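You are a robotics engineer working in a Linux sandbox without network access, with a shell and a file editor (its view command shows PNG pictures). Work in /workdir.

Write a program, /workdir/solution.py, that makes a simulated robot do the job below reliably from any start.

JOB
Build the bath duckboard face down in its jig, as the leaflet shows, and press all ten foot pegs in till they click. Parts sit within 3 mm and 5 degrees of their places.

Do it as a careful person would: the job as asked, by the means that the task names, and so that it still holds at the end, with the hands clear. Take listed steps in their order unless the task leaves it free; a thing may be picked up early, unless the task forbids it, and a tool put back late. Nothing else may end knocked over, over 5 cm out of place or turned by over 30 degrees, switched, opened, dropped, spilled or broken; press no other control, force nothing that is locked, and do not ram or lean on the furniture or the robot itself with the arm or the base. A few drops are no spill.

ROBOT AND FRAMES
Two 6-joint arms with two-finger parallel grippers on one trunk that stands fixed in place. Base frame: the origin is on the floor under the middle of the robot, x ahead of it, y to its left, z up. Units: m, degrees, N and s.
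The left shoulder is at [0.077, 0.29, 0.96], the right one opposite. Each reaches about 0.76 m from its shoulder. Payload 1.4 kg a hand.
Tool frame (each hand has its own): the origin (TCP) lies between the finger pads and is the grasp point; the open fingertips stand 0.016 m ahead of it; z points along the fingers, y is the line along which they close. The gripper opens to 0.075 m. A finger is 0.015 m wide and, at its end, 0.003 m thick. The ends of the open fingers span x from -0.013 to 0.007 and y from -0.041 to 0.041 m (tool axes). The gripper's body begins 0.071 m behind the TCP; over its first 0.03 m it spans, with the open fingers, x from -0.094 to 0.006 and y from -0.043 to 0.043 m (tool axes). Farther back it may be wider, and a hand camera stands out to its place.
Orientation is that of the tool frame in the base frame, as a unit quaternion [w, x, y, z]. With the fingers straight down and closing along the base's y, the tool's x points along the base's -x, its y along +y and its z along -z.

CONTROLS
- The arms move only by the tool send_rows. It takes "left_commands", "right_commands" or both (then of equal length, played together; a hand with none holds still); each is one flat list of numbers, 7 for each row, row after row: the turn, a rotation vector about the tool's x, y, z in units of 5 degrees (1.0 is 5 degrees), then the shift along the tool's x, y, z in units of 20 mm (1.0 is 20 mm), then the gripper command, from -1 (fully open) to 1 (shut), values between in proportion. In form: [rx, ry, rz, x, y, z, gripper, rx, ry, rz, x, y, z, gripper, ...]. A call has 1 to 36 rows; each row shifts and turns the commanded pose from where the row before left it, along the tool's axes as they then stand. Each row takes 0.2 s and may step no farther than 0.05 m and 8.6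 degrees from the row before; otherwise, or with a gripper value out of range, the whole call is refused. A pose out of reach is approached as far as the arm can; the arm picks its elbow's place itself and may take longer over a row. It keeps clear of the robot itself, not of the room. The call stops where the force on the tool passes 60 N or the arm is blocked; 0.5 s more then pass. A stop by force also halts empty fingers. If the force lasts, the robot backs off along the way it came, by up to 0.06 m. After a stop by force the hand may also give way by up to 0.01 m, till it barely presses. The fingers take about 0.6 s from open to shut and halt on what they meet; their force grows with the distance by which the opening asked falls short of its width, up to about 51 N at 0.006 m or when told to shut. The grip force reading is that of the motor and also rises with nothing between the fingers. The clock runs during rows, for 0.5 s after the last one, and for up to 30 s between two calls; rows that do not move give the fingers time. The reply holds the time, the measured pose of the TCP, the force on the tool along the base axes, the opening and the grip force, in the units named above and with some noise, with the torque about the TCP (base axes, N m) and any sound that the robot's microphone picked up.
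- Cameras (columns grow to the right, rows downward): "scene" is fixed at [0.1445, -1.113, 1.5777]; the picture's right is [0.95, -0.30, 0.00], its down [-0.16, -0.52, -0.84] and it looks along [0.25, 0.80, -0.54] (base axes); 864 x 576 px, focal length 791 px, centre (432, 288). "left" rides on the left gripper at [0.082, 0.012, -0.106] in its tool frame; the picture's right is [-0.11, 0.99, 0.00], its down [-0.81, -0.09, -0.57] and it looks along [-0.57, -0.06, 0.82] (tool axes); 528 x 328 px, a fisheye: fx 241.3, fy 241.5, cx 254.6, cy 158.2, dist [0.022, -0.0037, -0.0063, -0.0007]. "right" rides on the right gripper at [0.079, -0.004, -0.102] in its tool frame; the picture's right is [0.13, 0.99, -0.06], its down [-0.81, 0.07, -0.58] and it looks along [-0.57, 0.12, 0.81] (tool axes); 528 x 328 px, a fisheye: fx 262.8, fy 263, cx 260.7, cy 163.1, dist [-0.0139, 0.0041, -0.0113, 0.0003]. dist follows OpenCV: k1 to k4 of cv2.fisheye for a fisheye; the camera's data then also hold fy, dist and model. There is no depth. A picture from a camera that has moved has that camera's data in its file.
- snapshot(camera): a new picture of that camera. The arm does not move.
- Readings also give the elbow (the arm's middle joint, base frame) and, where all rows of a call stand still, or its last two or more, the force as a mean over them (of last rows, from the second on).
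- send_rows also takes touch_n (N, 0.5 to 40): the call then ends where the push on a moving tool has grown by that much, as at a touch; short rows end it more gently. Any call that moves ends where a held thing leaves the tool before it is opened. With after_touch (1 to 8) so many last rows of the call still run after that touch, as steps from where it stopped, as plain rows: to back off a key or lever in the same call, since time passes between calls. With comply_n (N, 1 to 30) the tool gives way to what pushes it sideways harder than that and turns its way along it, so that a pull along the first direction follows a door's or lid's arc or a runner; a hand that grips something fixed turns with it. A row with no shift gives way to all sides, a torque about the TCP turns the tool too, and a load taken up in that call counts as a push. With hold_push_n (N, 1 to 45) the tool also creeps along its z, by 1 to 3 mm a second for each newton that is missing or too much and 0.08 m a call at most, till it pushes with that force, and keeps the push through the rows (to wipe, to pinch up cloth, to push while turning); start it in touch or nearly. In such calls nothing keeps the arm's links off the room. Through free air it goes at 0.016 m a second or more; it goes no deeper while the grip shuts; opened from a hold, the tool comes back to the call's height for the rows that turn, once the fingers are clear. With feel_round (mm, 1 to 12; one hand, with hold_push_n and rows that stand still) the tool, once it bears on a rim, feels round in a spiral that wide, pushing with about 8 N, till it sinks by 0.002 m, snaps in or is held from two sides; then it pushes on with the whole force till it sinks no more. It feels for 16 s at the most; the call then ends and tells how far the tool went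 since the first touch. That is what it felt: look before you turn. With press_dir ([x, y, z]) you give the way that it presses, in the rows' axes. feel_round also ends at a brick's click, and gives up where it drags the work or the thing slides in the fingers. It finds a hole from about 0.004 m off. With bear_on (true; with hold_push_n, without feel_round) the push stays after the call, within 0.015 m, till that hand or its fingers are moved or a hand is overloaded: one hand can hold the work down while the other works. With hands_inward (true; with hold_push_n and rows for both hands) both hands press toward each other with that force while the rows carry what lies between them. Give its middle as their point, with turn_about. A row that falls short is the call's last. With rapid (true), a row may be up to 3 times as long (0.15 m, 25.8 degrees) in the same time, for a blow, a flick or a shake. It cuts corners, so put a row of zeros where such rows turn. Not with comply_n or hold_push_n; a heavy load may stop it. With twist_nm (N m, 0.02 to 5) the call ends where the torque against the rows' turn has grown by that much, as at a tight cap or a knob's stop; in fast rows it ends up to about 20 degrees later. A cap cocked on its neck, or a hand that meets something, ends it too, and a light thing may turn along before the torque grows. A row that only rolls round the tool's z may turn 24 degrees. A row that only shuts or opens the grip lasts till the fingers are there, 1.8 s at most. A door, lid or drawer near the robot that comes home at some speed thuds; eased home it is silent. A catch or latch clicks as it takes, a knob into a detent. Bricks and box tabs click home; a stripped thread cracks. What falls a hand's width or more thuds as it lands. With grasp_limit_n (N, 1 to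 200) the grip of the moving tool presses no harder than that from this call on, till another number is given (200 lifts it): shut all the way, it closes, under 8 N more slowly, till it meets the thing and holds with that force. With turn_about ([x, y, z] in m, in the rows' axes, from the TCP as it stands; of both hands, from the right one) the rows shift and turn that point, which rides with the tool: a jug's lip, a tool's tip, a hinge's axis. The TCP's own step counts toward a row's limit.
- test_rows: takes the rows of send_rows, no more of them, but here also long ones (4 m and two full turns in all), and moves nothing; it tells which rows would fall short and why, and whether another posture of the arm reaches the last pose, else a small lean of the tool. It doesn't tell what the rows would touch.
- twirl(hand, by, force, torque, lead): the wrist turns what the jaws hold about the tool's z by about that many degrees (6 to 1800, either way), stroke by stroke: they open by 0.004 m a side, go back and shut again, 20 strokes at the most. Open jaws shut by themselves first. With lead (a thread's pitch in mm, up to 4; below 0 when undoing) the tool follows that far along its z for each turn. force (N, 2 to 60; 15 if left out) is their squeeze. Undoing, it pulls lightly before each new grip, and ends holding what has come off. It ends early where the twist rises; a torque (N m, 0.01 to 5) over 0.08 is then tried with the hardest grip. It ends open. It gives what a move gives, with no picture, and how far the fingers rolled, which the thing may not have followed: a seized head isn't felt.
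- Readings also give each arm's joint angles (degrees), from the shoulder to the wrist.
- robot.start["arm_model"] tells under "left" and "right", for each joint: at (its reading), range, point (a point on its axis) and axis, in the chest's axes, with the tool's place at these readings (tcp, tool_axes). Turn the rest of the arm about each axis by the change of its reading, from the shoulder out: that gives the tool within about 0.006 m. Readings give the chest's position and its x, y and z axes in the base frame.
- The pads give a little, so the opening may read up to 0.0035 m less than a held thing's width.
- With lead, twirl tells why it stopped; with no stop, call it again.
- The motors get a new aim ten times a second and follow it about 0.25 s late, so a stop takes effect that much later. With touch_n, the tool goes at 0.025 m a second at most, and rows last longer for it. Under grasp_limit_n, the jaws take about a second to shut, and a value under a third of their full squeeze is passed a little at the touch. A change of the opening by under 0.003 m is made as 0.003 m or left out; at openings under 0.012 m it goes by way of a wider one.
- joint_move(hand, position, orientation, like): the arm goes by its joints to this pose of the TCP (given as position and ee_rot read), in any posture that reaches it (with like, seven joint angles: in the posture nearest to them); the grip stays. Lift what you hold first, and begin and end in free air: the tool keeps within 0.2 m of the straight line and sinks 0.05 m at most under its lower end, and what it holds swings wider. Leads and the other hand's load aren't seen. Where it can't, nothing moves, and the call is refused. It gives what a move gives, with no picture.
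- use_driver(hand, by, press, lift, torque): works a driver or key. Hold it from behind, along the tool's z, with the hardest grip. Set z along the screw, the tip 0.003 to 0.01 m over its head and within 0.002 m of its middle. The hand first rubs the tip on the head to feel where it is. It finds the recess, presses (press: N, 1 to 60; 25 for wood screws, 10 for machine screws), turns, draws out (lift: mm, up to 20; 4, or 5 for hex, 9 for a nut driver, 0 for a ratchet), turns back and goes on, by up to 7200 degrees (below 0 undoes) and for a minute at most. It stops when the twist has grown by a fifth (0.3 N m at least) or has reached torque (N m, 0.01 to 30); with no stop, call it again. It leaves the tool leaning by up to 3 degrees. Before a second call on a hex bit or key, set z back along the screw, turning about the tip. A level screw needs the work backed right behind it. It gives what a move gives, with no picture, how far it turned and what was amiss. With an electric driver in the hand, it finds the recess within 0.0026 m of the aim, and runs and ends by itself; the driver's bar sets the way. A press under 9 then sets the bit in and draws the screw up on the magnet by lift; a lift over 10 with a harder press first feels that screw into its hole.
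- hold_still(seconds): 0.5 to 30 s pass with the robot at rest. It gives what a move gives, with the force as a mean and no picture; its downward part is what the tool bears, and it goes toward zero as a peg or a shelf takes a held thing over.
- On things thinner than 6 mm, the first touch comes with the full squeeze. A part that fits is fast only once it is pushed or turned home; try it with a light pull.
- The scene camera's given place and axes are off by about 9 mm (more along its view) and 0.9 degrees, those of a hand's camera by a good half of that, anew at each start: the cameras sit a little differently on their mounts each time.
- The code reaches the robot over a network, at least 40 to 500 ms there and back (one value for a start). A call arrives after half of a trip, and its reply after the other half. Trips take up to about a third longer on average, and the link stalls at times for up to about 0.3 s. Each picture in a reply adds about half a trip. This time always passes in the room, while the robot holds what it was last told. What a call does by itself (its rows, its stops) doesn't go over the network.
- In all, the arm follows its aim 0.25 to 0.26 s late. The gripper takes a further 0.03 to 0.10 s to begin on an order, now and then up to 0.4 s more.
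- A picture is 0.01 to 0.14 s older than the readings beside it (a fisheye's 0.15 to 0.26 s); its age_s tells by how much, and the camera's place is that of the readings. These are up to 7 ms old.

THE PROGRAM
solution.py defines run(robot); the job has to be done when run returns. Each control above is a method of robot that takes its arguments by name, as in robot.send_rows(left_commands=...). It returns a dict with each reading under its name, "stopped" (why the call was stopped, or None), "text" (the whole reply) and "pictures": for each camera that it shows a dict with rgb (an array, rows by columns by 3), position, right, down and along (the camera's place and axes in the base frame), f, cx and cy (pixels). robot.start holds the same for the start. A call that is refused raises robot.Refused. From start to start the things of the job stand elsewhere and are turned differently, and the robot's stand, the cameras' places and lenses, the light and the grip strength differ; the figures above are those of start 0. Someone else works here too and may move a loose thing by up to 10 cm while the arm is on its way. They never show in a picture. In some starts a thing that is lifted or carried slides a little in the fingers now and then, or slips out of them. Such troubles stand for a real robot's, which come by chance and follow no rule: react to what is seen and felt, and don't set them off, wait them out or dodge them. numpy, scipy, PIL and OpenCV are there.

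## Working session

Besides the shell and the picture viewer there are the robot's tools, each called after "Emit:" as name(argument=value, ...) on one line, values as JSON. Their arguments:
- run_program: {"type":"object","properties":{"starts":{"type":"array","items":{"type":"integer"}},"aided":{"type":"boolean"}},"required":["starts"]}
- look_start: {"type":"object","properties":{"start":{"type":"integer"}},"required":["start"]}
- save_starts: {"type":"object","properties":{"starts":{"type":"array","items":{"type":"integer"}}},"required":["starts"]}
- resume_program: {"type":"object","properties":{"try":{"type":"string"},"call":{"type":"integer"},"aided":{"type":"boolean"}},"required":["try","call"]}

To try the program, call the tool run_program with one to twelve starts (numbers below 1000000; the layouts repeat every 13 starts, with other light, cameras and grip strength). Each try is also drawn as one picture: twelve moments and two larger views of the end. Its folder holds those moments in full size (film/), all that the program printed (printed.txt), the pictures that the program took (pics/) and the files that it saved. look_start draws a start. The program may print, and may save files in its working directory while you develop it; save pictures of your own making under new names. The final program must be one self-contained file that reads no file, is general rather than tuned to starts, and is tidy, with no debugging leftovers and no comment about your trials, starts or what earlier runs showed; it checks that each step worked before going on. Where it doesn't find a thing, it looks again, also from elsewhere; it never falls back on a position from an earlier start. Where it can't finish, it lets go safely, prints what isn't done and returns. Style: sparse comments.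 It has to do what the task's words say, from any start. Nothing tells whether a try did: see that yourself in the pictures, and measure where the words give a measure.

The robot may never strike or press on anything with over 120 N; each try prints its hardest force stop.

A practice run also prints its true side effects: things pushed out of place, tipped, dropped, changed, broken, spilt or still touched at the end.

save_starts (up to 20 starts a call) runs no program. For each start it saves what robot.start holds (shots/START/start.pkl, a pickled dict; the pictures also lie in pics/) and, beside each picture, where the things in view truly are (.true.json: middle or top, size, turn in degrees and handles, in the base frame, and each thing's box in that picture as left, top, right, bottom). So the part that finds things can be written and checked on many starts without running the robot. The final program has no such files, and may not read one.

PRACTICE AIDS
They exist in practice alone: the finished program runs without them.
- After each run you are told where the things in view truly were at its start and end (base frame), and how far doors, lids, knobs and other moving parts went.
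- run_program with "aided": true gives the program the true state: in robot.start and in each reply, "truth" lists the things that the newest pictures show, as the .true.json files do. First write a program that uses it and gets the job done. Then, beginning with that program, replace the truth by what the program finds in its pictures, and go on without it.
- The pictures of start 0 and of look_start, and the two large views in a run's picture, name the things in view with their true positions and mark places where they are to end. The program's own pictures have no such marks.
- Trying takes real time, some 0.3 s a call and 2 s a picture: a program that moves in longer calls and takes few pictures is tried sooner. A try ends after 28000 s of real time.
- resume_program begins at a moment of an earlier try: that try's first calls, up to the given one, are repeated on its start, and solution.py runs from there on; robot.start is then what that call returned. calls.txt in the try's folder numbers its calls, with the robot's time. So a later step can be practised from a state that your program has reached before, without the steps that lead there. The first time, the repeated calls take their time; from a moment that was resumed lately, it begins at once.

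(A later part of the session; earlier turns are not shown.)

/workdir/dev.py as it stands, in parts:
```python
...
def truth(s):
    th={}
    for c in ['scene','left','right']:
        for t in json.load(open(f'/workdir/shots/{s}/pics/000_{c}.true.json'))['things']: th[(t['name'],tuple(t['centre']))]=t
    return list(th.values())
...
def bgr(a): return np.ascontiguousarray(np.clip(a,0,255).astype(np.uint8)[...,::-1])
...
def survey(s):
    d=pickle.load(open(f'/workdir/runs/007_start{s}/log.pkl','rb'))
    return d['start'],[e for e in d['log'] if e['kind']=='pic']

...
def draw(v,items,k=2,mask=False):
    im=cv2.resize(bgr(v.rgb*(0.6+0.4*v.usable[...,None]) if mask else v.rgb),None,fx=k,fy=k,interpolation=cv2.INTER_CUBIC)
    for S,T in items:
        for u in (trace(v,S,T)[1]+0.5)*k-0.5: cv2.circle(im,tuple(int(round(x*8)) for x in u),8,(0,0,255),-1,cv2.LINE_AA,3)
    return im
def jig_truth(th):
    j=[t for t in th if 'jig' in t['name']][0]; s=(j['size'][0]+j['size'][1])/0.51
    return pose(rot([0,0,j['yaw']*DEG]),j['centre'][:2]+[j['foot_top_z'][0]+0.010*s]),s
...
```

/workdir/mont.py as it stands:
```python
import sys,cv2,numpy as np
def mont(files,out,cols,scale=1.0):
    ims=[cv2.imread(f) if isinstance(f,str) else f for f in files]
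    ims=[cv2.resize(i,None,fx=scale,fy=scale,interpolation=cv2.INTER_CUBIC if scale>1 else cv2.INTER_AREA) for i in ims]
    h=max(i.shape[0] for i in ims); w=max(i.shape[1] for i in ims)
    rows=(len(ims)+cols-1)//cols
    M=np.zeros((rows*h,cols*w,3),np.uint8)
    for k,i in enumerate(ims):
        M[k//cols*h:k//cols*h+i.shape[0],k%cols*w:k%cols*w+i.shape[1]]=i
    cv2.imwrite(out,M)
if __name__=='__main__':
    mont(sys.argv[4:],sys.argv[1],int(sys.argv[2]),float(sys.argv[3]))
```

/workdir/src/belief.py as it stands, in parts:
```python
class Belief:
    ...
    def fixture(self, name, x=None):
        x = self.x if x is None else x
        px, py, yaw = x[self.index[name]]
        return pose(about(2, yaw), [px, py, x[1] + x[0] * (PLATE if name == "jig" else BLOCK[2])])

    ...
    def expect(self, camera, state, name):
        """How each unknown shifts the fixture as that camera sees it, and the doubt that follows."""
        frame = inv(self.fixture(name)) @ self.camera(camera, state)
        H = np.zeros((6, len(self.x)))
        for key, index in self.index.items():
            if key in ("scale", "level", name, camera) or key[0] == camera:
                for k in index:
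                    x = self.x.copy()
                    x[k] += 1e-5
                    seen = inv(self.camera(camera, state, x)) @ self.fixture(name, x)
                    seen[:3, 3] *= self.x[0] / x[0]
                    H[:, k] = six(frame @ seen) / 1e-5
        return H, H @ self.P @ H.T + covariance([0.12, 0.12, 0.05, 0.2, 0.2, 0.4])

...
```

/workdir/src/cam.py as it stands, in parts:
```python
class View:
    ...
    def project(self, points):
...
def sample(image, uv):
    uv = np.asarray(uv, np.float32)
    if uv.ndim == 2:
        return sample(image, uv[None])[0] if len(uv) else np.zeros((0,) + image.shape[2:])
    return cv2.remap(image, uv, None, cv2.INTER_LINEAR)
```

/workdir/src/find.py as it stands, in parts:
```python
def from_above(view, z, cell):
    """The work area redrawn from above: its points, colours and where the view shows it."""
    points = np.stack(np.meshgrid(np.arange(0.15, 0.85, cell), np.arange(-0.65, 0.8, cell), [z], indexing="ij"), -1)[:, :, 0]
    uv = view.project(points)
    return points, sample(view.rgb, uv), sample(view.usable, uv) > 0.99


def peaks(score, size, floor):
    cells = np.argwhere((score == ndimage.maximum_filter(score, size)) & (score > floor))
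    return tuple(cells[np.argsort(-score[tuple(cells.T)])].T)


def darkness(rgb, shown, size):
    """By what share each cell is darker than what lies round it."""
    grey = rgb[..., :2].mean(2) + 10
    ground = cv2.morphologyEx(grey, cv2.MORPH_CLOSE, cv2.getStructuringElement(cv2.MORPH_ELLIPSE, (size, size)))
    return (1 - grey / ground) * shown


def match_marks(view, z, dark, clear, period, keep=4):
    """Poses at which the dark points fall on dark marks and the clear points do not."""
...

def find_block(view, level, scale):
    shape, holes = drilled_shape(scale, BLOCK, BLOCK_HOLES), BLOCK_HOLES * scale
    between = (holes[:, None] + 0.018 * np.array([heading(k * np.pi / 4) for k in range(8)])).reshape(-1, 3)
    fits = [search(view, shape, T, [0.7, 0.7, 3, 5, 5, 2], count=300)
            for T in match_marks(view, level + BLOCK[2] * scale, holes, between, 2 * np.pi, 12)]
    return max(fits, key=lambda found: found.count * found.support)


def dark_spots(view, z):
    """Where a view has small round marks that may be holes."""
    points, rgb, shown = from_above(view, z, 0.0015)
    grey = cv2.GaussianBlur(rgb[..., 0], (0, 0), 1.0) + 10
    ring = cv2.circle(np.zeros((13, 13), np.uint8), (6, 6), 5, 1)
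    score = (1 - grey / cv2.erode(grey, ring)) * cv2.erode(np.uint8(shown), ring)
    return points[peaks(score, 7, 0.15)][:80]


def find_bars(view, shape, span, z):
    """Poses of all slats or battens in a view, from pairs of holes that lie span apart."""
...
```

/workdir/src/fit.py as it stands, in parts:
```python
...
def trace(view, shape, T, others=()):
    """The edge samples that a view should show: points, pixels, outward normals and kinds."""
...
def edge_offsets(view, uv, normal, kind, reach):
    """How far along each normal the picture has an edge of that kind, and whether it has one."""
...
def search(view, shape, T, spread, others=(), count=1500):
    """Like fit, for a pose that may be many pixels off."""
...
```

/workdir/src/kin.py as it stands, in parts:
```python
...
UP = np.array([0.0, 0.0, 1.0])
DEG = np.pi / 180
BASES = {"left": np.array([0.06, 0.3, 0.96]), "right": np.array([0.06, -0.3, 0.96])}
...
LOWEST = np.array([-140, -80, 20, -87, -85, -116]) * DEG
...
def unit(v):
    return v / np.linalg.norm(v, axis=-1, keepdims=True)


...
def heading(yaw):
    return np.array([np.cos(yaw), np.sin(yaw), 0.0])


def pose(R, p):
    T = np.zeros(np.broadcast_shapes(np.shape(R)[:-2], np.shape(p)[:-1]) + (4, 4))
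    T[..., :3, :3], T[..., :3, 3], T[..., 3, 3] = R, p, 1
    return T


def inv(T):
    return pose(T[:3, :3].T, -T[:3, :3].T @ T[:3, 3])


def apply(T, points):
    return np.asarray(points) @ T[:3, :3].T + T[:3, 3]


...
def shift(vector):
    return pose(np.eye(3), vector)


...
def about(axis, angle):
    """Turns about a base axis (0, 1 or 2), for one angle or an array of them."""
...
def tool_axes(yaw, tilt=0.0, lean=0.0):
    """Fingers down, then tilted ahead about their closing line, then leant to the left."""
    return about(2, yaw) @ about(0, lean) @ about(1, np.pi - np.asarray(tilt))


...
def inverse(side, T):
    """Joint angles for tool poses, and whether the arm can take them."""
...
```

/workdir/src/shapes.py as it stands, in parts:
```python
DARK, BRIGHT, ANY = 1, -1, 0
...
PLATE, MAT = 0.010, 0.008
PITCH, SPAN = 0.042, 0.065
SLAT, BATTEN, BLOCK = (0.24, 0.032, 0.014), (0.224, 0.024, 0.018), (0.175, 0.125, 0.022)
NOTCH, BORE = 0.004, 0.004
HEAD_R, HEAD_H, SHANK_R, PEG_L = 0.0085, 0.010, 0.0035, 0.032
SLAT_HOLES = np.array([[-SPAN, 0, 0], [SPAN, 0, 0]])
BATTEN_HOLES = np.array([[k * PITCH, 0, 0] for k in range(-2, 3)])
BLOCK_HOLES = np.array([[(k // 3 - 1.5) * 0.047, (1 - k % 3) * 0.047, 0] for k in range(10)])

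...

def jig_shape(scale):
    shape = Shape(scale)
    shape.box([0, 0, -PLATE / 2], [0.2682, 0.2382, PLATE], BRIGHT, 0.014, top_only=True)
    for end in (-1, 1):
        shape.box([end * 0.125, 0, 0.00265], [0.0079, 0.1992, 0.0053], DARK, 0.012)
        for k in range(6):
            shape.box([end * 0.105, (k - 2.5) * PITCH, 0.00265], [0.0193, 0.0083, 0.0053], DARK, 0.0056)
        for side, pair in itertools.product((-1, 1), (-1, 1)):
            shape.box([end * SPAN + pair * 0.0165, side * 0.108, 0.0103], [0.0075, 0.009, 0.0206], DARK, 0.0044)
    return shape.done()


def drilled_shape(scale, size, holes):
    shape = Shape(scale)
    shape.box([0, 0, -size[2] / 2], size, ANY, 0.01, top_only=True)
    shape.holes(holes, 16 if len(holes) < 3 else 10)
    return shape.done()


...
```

View /workdir/v/a.png

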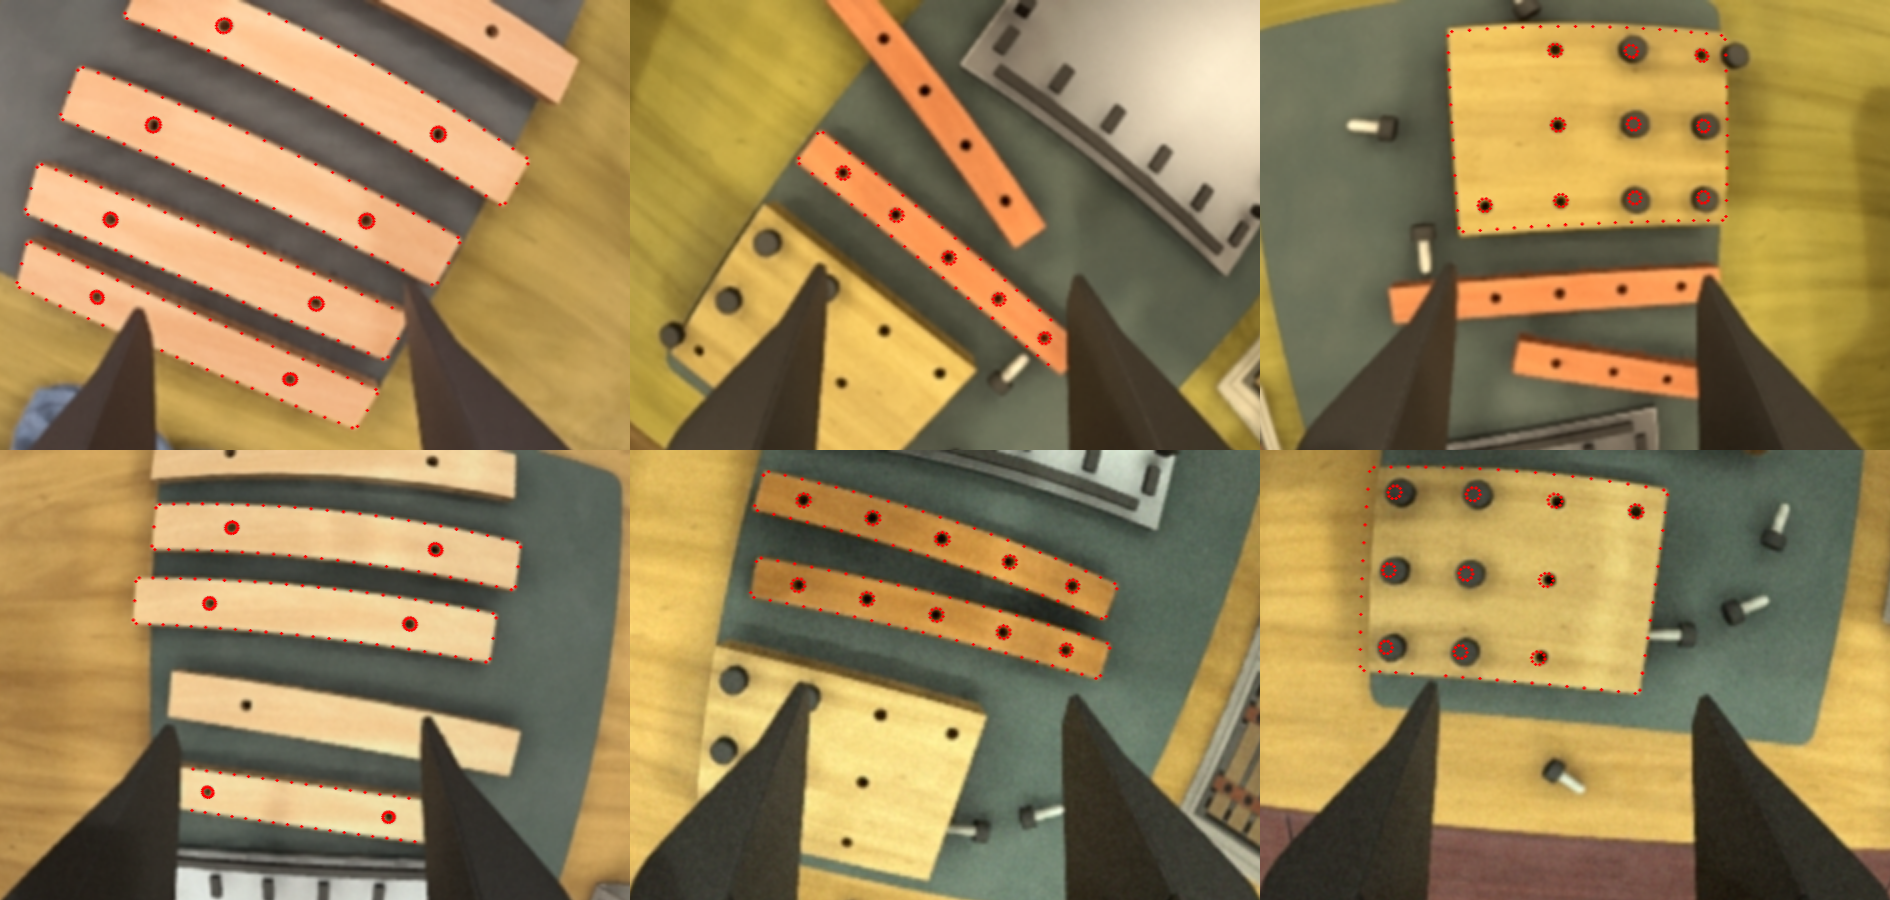

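```bash
cd /workdir && cat > t12.py <<'E'
from dev import *
import dev
cal=pickle.load(open('cal.pkl','rb'))
def offs(v,S,T,size):
    p,uv,n,k=trace(v,S,T); o,f=edge_offsets(v,uv,n,k,2.5)
    mm=np.linalg.norm(apply(T,p)-v.T[:3,3],axis=1)/v.focal[0]*1e3; o=o*mm
    end=abs(abs(p[:,0])-size[0]/2*S.scale)<1e-5
    return [np.median(o[f&m]) if (f&m).sum()>1 else np.nan for m in (end&(p[:,0]>0),end&(p[:,0]<0),~end&(k==0)&(p[:,1]>0),~end&(k==0)&(p[:,1]<0),k==1)]
R={0:[],1:[]}
for s,(B,views) in cal.items():
    sc=B.scale
    for i,(size,holes,span,vs) in enumerate(((SLAT,SLAT_HOLES,2*SPAN,[5]),(BATTEN,BATTEN_HOLES,4*PITCH,[10,13]))):
        S=drilled_shape(sc,size,holes)
        for k in vs:
            for f in find_bars(views[k][0],S,span*sc,B.level+size[2]):
                if f.support>.8: o=offs(views[k][0],S,f.T,size); R[i].append([o[0]+o[1],o[2]+o[3],o[4],(f.T[2,3]-B.level)*1e3/sc])
    T=find_block(views[11][0],B.level,sc).T; S=drilled_shape(1,(.168,.122,.022),[]); r=[]
    for k in (11,12,13,14):
        f=search(views[k][0],S,T,[.7,.7,3,5,5,.1]);o=offs(views[k][0],S,f.T,(.168,.122)); r.append([168+o[0]+o[1],122+o[2]+o[3]])
    print(s,round(sc,3),np.nanmedian(r,0).round(1),(np.nanmedian(r,0)/sc).round(1))
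for i in R: print(len(R[i]),np.nanmedian(R[i],0).round(2),np.nanstd(R[i],0).round(2))
ims=[]
for s,k,box in ((4,13,(0,60,330,200)),(9,12,(130,10,460,150))):
    st,P=survey(s); x0,y0,x1,y1=box; ims.append(bgr(P[k]['pic']['rgb'])[y0:y1,x0+60:x1+60])
mont(ims,'v/a.png',1,3.5)
E
python t12.py 2>&1 | grep -v -i warn
```

```text
  print(s,round(sc,3),np.nanmedian(r,0).round(1),(np.nanmedian(r,0)/sc).round(1))
0 0.978 [169.9 122.4] [173.8 125.2]
1 0.945 [167.4 123.8] [177.  130.9]
2 0.972 [169.8 121. ] [174.6 124.4]
3 0.997 [167.8 122.3] [168.3 122.6]
4 0.939 [166.  122.4] [176.9 130.4]
6 0.939 [167.2 122.6] [178.  130.6]
7 1.004 [167.3   nan] [166.6   nan]
8 0.964 [168.9 121.6] [175.2 126.2]
9 0.991 [167.6 122.2] [169.2 123.3]
11 0.938 [167.4 120.9] [178.6 128.9]
12 0.96 [168.5 122.8] [175.5 127.9]
29 [-0.34  0.25 -0.58 15.65] [0.34 0.15 0.16 1.82]
22 [-0.16  0.22 -0.58 17.84] [0.24 0.11 0.12 1.03]
```

View /workdir/v/a.png

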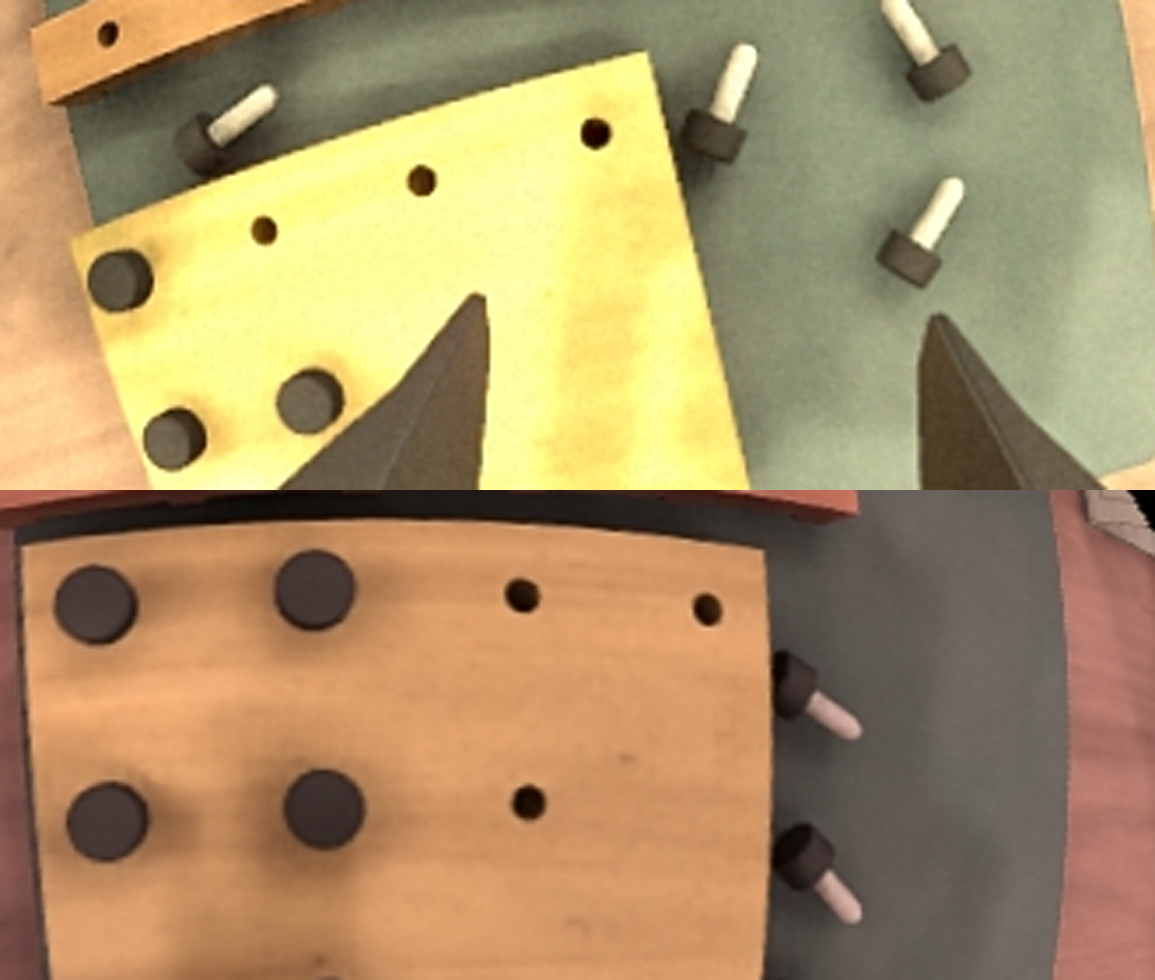

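```bash
cd /workdir && python - <<'E'
s=open('src/shapes.py').read()
s=s.replace("(0.175, 0.125, 0.022)","(0.168, 0.122, 0.022)").replace("NOTCH, BORE = 0.004, 0.004","NOTCH, BORE = 0.004, 0.00345")
s=s.replace("0.0085, 0.010, 0.0035, 0.032","0.0085, 0.010, 0.003, 0.032").replace("* 0.047, (1 - k % 3) * 0.047","* 0.046, (1 - k % 3) * 0.046")
s=s.replace('''def jig_shape(scale):''','''class PegShape(Shape):
    """A round head, and below it a shank with a ball end."""

    def __init__(self, scale):
        super().__init__(scale)
        self.boxes = scale * np.array([[0, 0, -HEAD_H / 2, 0.9 * HEAD_R, 0.9 * HEAD_R, HEAD_H / 2],
                                       [0, 0, -PEG_L / 2, SHANK_R, SHANK_R, PEG_L / 2]])

    def outline(self, eye):
        eye, rows = eye / self.scale, []
        across, ball = unit(np.cross(UP, eye) + 1e-9), (SHANK_R - PEG_L) * UP
        for z, face in ((0, 1), (-HEAD_H, -1)):
            for out in map(heading, np.arange(28) * np.pi / 14):
                point = HEAD_R * out + z * UP
                behind_shank = face < 0 and eye[2] < z and abs(point @ across) < SHANK_R + 0.001
                if (eye - point) @ out * face * (eye[2] - z) < 0 and not behind_shank:
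                    rows.append([*point, -out[1], out[0], 0, *(out + face * UP), DARK])
        for out in (across, -across):
            rows += [[*(HEAD_R * out - z * UP), *UP, *out, DARK] for z in np.linspace(0.2, 0.8, 4) * HEAD_H]
            for z in np.linspace(-HEAD_H - 0.003, ball[2], 9):
                point = SHANK_R * out + z * UP
                rows.append([*point, *UP, *out, ANY])
        onward = unit(np.cross(across, eye - ball))
        for angle in np.linspace(0.15, 0.85, 6) * np.pi:
            out = np.cos(angle) * across + np.sin(angle) * onward
            rows.append([*(ball + SHANK_R * out), *(np.cos(angle) * onward - np.sin(angle) * across), *out, ANY])
        point, tangent, outward, kind = np.split(np.array(rows), [3, 6, 9], axis=1)
        crossing = point + (eye - point) * (-HEAD_H - point[:, 2:]) / (eye[2] - point[:, 2:] + 1e-9)
        keep = (kind[:, 0] == DARK) | (eye[2] < -HEAD_H) | (np.hypot(*crossing.T[:2]) > HEAD_R + 0.001)
        return point[keep] * self.scale, tangent[keep], outward[keep], kind[keep, 0]


def jig_shape(scale):''')
open('src/shapes.py','w').write(s)
s=open('src/find.py').read()
s=s.replace('''def find_block(view, level, scale):
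    shape, holes = drilled_shape(scale, BLOCK, BLOCK_HOLES), BLOCK_HOLES * scale
    between = (holes[:, None] + 0.018 * np.array([heading(k * np.pi / 4) for k in range(8)])).reshape(-1, 3)
    fits = [search(view, shape, T, [0.7, 0.7, 3, 5, 5, 2], count=300)
            for T in match_marks(view, level + BLOCK[2] * scale, holes, between, 2 * np.pi, 12)]
''','''def find_block(view, level):
    between = (BLOCK_HOLES[:, None] + 0.018 * np.array([heading(k * np.pi / 4) for k in range(8)])).reshape(-1, 3)
    fits = [search(view, drilled_shape(1, BLOCK, []), T @ shift([step, 0, 0]), [0.7, 0.7, 3, 5, 5, 3], count=300)
            for T in match_marks(view, level + BLOCK[2], BLOCK_HOLES, between, 2 * np.pi, 6) for step in (-0.046, 0, 0.046)]
''')
s+='''

def find_pegs(view, shape, level, block):
    """Poses of the pegs that stand in the block or lie about."""
    cell, fits = 0.0015, []
    points, rgb, shown = from_above(view, level + 0.031, cell)
    heads = cv2.erode(darkness(rgb, shown, 21), cv2.getStructuringElement(cv2.MORPH_ELLIPSE, (7, 7)))
    for point in points[peaks(cv2.GaussianBlur(heads, (0, 0), 2), 9, 0.12)]:
        if (np.abs(apply(inv(block), point)[:2]) < np.array(BLOCK[:2]) / 2 + 0.008).all():
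            top = shift([*point[:2], level + 0.004 + PEG_L * shape.scale])
            fits.append(fit(view, shape, top, [2, 2, 0.1, 4, 4, 1], reaches=(4, 3, 2, 2)))
    points, rgb, shown = from_above(view, level + 0.006, cell)
    blue, grey = (cv2.GaussianBlur(np.log(channel + 10), (0, 0), 0.8) for channel in (rgb[..., 2], rgb.mean(2)))
    shanks = cv2.morphologyEx(blue, cv2.MORPH_TOPHAT, np.ones((7, 7), np.uint8)) * shown
    cells = np.argwhere(shanks > 0.15)[:20000]
    score, yaws = np.zeros(shown.shape), np.zeros(shown.shape)
    for yaw in np.arange(36) * 10 * DEG:
        def at(image, spots):
            offsets = np.array(spots) * 0.001 * shape.scale / cell @ about(2, yaw)[:2, :2].T
            return sample(image, (cells + offsets[:, None])[..., ::-1])
        shank = at(blue, [(-6, 0), (0, 0), (6, 0)]).min(0)
        beside = np.sort(at(blue, [(-4, 7), (5, 7), (-4, -7), (5, -7), (16, 0)]), 0)[-2]
        head = at(grey, [(-16, 0), (-16, 4.5), (-16, -4.5), (-18, 0)]).max(0)
        ground = np.median(at(grey, [(-16, 14), (-16, -14), (-27, 0), (0, 11), (0, -11), (18, 0)]), 0)
        here = np.minimum(shank - beside, 1.5 * (ground - head))
        better = here > score[tuple(cells.T)]
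        score[tuple(cells[better].T)], yaws[tuple(cells[better].T)] = here[better], yaw
    best = peaks(score, 9, 0.15)
    for point, yaw in list(zip(points[best], yaws[best]))[:20]:
        T = pose(about(2, yaw) @ about(1, -np.pi / 2), point - 0.021 * shape.scale * heading(yaw))
        fits.append(fit(view, shape, T, [8, 3, 0.1, 4, 3, 3], reaches=(3, 2, 2)))
    kept = []
    for found in sorted(fits, key=lambda found: -found.count * found.support):
        head = apply(found.T, [0, 0, -0.005])
        if found.support > 0.7 and found.count > 22 and all(
                np.linalg.norm(view.project(head) - view.project(apply(other.T, [0, 0, -0.005]))) > 6 for other in kept):
            kept.append(found)
    return kept
'''
open('src/find.py','w').write(s)
s=open('src/belief.py').read()
s=s.replace('x[1] + x[0] * (PLATE if name == "jig" else BLOCK[2])','x[1] + (x[0] * PLATE if name == "jig" else BLOCK[2])').replace("seen[:3, 3] *= self.x[0] / x[0]",'seen[:3, 3] *= self.x[0] / x[0] if name == "jig" else 1')
open('src/belief.py','w').write(s)
E
cat > t12.py <<'E'
from dev import *
import dev,time
cal=pickle.load(open('cal.pkl','rb'));ims=[];O=[]
for s,(B,views) in cal.items():
    sc=B.scale-.005; b=find_block(views[11][0],B.level); S=PegShape(sc); BS=drilled_shape(1,BLOCK,[]); line=[]
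    for k in (11,12,13,14):
        v=views[k][0]; f=search(v,BS,b.T,[.7,.7,3,5,5,5]); t0=time.time()
        P=find_pegs(v,S,B.level,f.T)
        line.append(f'| {f.support:.2f} h {(f.T[2,3]-B.level)*1e3:.1f} up {sum(p.T[2,2]>.5 for p in P)} lie {sum(p.T[2,2]<.5 for p in P)}')
        if k==11: ims.append(draw(v,[(S,p.T) for p in P]+[(BS,f.T)],1.3)[:280,120:580])
        for p in P:
            if p.T[2,2]<.5 and p.support>.85:
                pt,uv,n,kind=trace(v,S,p.T); o,fd=edge_offsets(v,uv,n,kind,2); o*=np.linalg.norm(p.T[:3,3]-v.T[:3,3])/v.focal[0]*1e3; z=pt[:,2]/sc
                O.append([np.median(o[m&fd]) for m in (z==0,(kind==1)&(z<-.001)&(z>-HEAD_H+.001),(kind==1)&(z<-HEAD_H+.0005),(kind==0)&(z>-.028),z<-.03)]+[(p.T[2,3]-B.level)*1e3])
    print(s,*line,round(time.time()-t0,1))
print(np.nanmedian(O,0),len(O))
mont(ims,'v/a.png',4,1)
E
python t12.py 2>&1 | grep -v -i warn
```

```text
  return _methods._mean(a, axis=axis, dtype=dtype,
  ret = ret.dtype.type(ret / rcount)
0 | 0.79 h 31.9 up 5 lie 4 | 0.79 h 25.8 up 5 lie 1 | 0.91 h 28.6 up 2 lie 3 | 0.91 h 29.5 up 1 lie 2 0.2
1 | 0.80 h 22.7 up 5 lie 2 | 0.82 h 23.7 up 6 lie 0 | 0.93 h 21.6 up 1 lie 2 | 0.91 h 22.6 up 1 lie 1 0.2
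2 | 0.75 h 32.9 up 6 lie 3 | 0.83 h 30.9 up 5 lie 2 | 0.81 h 26.3 up 5 lie 1 | 0.96 h 29.8 up 4 lie 0 0.2
3 | 0.82 h 31.7 up 7 lie 3 | 0.90 h 35.7 up 5 lie 2 | 0.80 h 30.4 up 4 lie 2 | 0.91 h 34.1 up 4 lie 3 0.2
4 | 0.76 h 13.4 up 4 lie 5 | 0.86 h 21.6 up 4 lie 4 | 0.91 h 19.1 up 3 lie 4 | 0.90 h 20.0 up 1 lie 3 0.2
6 | 0.84 h 18.9 up 6 lie 4 | 0.95 h 18.2 up 5 lie 3 | 0.79 h 17.0 up 2 lie 3 | 0.88 h 20.2 up 0 lie 4 0.2
7 | 0.72 h 31.8 up 6 lie 1 | 0.80 h 36.3 up 5 lie 3 | 0.89 h 33.4 up 2 lie 1 | 0.91 h 35.1 up 1 lie 1 0.2
8 | 0.81 h 21.5 up 6 lie 3 | 0.76 h 22.8 up 5 lie 4 | 0.78 h 26.2 up 5 lie 2 | 1.00 h 24.2 up 1 lie 3 0.2
9 | 0.81 h 33.7 up 5 lie 4 | 0.74 h 26.2 up 5 lie 2 | 0.87 h 27.7 up 0 lie 2 | 0.95 h 30.1 up 1 lie 3 0.2
11 | 0.78 h 19.6 up 6 lie 3 | 0.86 h 21.3 up 5 lie 3 | 0.91 h 19.0 up 1 lie 2 | 0.91 h 20.2 up 1 lie 2 0.2
12 | 0.82 h 27.1 up 6 lie 3 | 0.82 h 27.0 up 6 lie 3 | 0.83 h 21.6 up 5 lie 1 | 0.96 h 25.4 up 4 lie 2 0.2
[-0.1775  0.1307 -0.1287  0.2401  0.031   5.5277] 88
```

View /workdir/v/a.png

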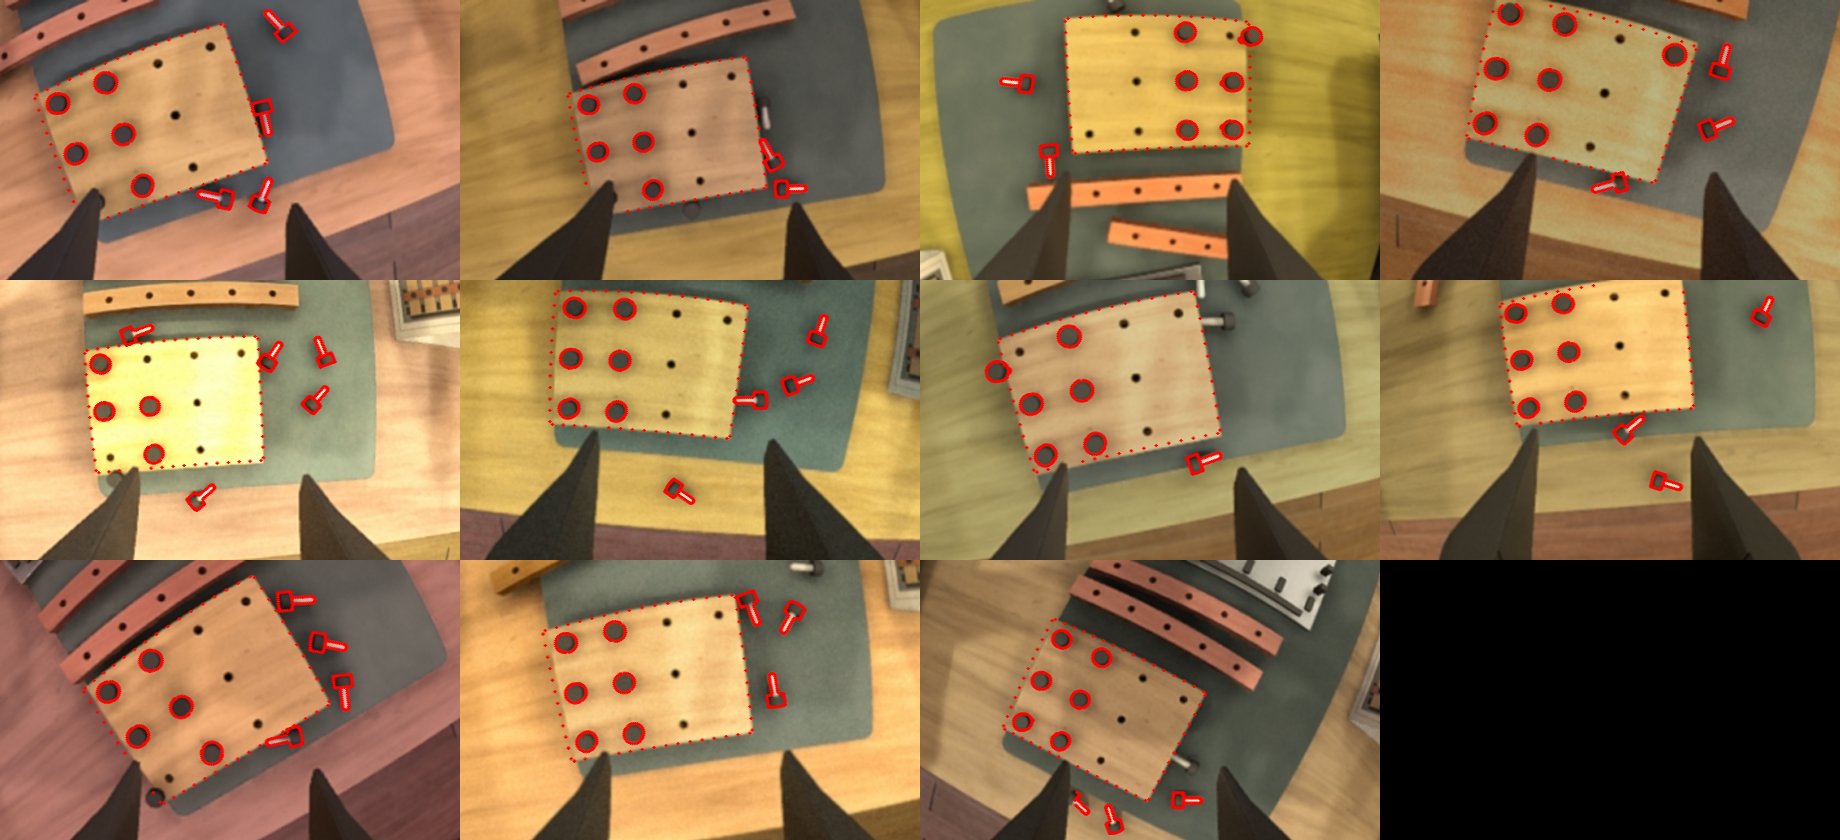

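```bash
cd /workdir && python - <<'E'
s=open('src/shapes.py').read()
s=s.replace("(0.168, 0.122, 0.022)","(0.173, 0.126, 0.025)").replace("* 0.046, (1 - k % 3) * 0.046","* 0.048, (1 - k % 3) * 0.048")
open('src/shapes.py','w').write(s)
s=open('src/find.py').read()
a=s.index('def find_block');b=s.index('def dark_spots')
s=s[:a]+'''def find_block(view, level, scale):
    shape, holes = drilled_shape(scale, BLOCK, []), BLOCK_HOLES * scale
    between = (holes[:, None] + 0.018 * np.array([heading(k * np.pi / 4) for k in range(8)])).reshape(-1, 3)
    fits = [search(view, shape, T @ shift([step, 0, 0]), [0.7, 0.7, 3, 5, 5, 4], count=300)
            for T in match_marks(view, level + BLOCK[2], holes, between, 2 * np.pi, 6) for step in (-0.046, 0, 0.046)]
    return max(fits, key=lambda found: found.count * found.support)


'''+s[b:]
open('src/find.py','w').write(s)
s=open('src/belief.py').read()
s=s.replace('x[1] + (x[0] * PLATE if name == "jig" else BLOCK[2])','x[1] + x[0] * (PLATE if name == "jig" else BLOCK[2])').replace(' if name == "jig" else 1','')
open('src/belief.py','w').write(s)
E
sed -i 's/find_block(views\[11\]\[0\],B.level)/find_block(views[11][0],B.level,B.scale)/; s/drilled_shape(1,BLOCK/drilled_shape(B.scale,BLOCK/' t12.py; python t12.py 2>&1 | grep '|' | sed 's/up . lie .//g'
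cat > t13.py <<'E'
from dev import *
LOWEST[2]=30*DEG
def tilt_needed(side,p):
    g=np.mgrid[-180:180:10,0:51:2.5].reshape(2,-1)*DEG
    ok=inverse(side,pose(tool_axes(*g),p)@shift([0,0,-.01]))[1]
    return int(g[1][ok].min()/DEG+.5) if ok.any() else 99
for s in range(13):
    th=truth(s); Tj,sc=jig_truth(th); out=[]
    for kind,targets in (('slat',[Tj@shift([0,k*PITCH*sc,.014]) for k in range(-2,3)]),('batten',[Tj@pose(about(2,np.pi/2),[k*SPAN*sc,0,.028]) for k in(-1,1)])):
        for T in targets:
            r=''
            for side in BASES:
                f,t,d,roll=np.mgrid[0:2,-30:46:5,-.09:.091:.01,-20:21:4].reshape(4,-1)
                G=T@pose(about(0,roll*DEG),np.zeros(3))@pose(tool_axes(f*np.pi,t*DEG),np.c_[d,0*d,0*d-.01])@shift([0,0,-.016])
                ok=inverse(side,G)[1]; c=abs(roll)/4+abs(d)*40+abs(t)/20+1e3*~ok; k=c.argmin()
                r+=f'{side[0]}{abs(t[k]):.0f},{abs(d[k])*100:.0f},{abs(roll[k]):.0f}' if ok.any() else side[0]+'-'
            out.append(r)
    holes=[apply(Tj,np.array([a*SPAN,k*PITCH,.035])*sc) for a in(-1,1) for k in range(-2,3)]
    print(s,' '.join(out)); print('    holes',' '.join(f"{tilt_needed('left',p)}/{tilt_needed('right',p)}" for p in holes),' up',[tilt_needed('right',np.array(t['centre'])+[0,0,.012]) for t in th if 'peg' in t['name'] and t['tilt']<20])
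E
python t13.py
```

```text
0 | 0.81 h 29.2  | 0.78 h 28.8  | 0.91 h 27.2  | 0.93 h 27.8  0.2
1 | 0.81 h 29.4  | 0.84 h 28.4  | 0.91 h 26.0  | 0.93 h 26.8  0.2
2 | 0.78 h 31.9  | 0.82 h 30.2  | 0.82 h 26.4  | 0.98 h 29.3  0.2
3 | 0.77 h 24.5  | 0.81 h 30.3  | 0.82 h 25.2  | 0.91 h 28.9  0.2
4 | 0.64 h 22.5  | 0.63 h 23.9  | 0.66 h 23.0  | 0.69 h 20.4  0.1
6 | 0.82 h 27.2  | 1.00 h 25.0  | 0.90 h 23.4  | 0.88 h 26.1  0.2
7 | 0.79 h 28.7  | 0.81 h 29.5  | 0.90 h 27.2  | 0.96 h 28.8  0.1
8 | 0.82 h 23.9  | 0.79 h 26.2  | 0.88 h 27.8  | 1.00 h 25.9  0.2
9 | 0.82 h 27.9  | 0.76 h 26.4  | 0.91 h 24.3  | 0.88 h 25.5  0.2
11 | 0.79 h 28.1  | 0.89 h 27.5  | 0.91 h 25.2  | 0.93 h 26.9  0.2
12 | 0.84 h 29.5  | 0.81 h 28.6  | 0.82 h 23.9  | 0.96 h 27.6  0.2
0 l0,0,0r25,0,0 l10,0,0r20,0,0 l10,0,0r30,0,8 l25,0,4r30,0,20 l20,0,16r- l15,0,0r45,1,0 l30,0,0r30,0,0
    holes 0/28 0/35 0/43 23/50 30/99 0/0 20/18 28/28 35/35 43/45  up [0, 0, 0, 0, 0, 0]
1 l45,2,0r15,0,0 l40,0,0r20,0,0 l30,0,0r25,0,0 l25,0,0r25,0,0 l20,0,0r35,0,0 l20,0,0r0,0,0 l30,3,8r5,0,20
    holes 28/0 23/0 15/0 0/0 0/18 50/28 45/30 38/35 33/38 28/43  up [0, 0, 0, 0, 0, 0]
2 l30,0,0r0,0,0 l30,0,0r0,0,0 l30,0,12r0,0,0 l45,2,20r15,0,0 l-r20,0,8 l30,0,0r20,0,0 l45,3,0r5,0,0
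    holes 0/0 23/0 30/20 38/28 48/35 30/0 38/0 45/0 99/0 99/23  up [0, 0, 0, 0, 0, 0]
3 l0,0,0r10,0,0 l0,0,0r20,0,0 l0,0,0r25,1,0 l20,0,0r30,0,4 l30,0,8r30,1,16 l10,0,0r40,0,0 l25,0,0r20,0,0
    holes 0/20 0/28 0/33 15/43 25/50 0/0 0/0 23/18 30/25 38/33  up [0, 0, 0, 0, 0, 0]
4 l0,0,0r25,0,0 l0,0,0r35,0,0 l0,0,0r45,1,0 l0,0,0r45,3,8 l0,0,0r30,6,16 l0,0,0r45,8,0 l0,0,0r30,0,0
    holes 0/33 0/40 0/45 0/99 0/99 0/0 0/20 0/28 0/33 0/43  up [0, 0, 0, 0, 0]
5 l0,0,0r30,0,8 l0,0,0r20,1,20 l0,0,0r- l0,0,0r- l0,0,0r- l0,0,0r45,8,0 l0,0,0r45,0,0
    holes 0/40 0/48 0/99 0/99 0/99 0/25 0/35 0/43 0/99 18/99  up [0, 0, 0, 0, 0, 0]
6 l0,0,0r20,0,0 l0,0,0r30,0,0 l0,0,0r45,0,0 l0,0,0r25,1,12 l10,0,0r30,3,20 l0,0,0r45,2,0 l10,0,0r25,0,0
    holes 0/28 0/33 0/40 0/48 0/99 0/0 0/0 0/23 18/30 25/40  up [0, 0, 0, 0, 0, 0]
7 l0,0,0r25,0,0 l0,0,0r30,0,0 l0,0,0r40,0,0 l0,0,4r45,2,4 l10,0,12r45,2,16 l5,0,0r45,4,8 l15,0,0r25,0,0
    holes 0/33 0/38 0/45 0/99 25/99 0/0 0/15 0/23 23/30 33/38  up [0, 0, 0, 0, 0, 0]
8 l0,0,0r35,0,0 l0,0,0r45,0,0 l0,0,0r45,0,8 l0,0,0r45,2,16 l0,0,0r30,8,20 l0,0,0r45,8,8 l0,0,0r35,0,0
    holes 0/38 0/45 0/99 0/99 0/99 0/18 0/23 0/30 0/38 18/48  up [0, 0, 0, 0, 0, 0]
9 l0,0,0r45,2,0 l10,0,0r45,0,0 l15,0,0r40,0,0 l25,0,0r35,0,0 l35,0,0r30,0,0 l20,1,0r- l0,0,0r20,0,4
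    holes 0/99 20/99 25/99 30/50 38/48 0/33 0/28 0/25 0/20 18/18  up [0, 0, 0, 0, 0, 0]
10 l0,0,0r20,0,20 l0,0,0r- l0,0,0r- l0,0,0r- l5,0,0r- l0,0,0r45,9,12 l10,0,0r45,4,0
    holes 0/50 0/99 0/99 0/99 0/99 0/33 0/43 0/99 0/99 23/99  up [0, 0, 0, 0, 0, 0]
11 l0,0,0r20,0,0 l0,0,0r30,0,0 l0,0,0r40,0,0 l0,0,0r45,4,0 l5,0,4r30,7,8 l0,0,0r45,2,4 l10,0,0r25,0,0
    holes 0/28 0/35 0/40 0/48 15/99 0/0 0/0 0/23 18/30 25/35  up [0, 0, 0, 0, 0, 0]
12 l0,0,0r5,0,0 l0,0,0r15,0,0 l10,0,0r25,0,0 l20,0,8r35,0,0 l5,0,20r45,0,0 l15,0,0r40,0,0 l25,0,0r10,0,0
    holes 0/20 0/25 0/30 23/35 30/43 0/0 0/0 23/0 30/18 40/25  up [0, 0, 0, 0, 0, 0]
```

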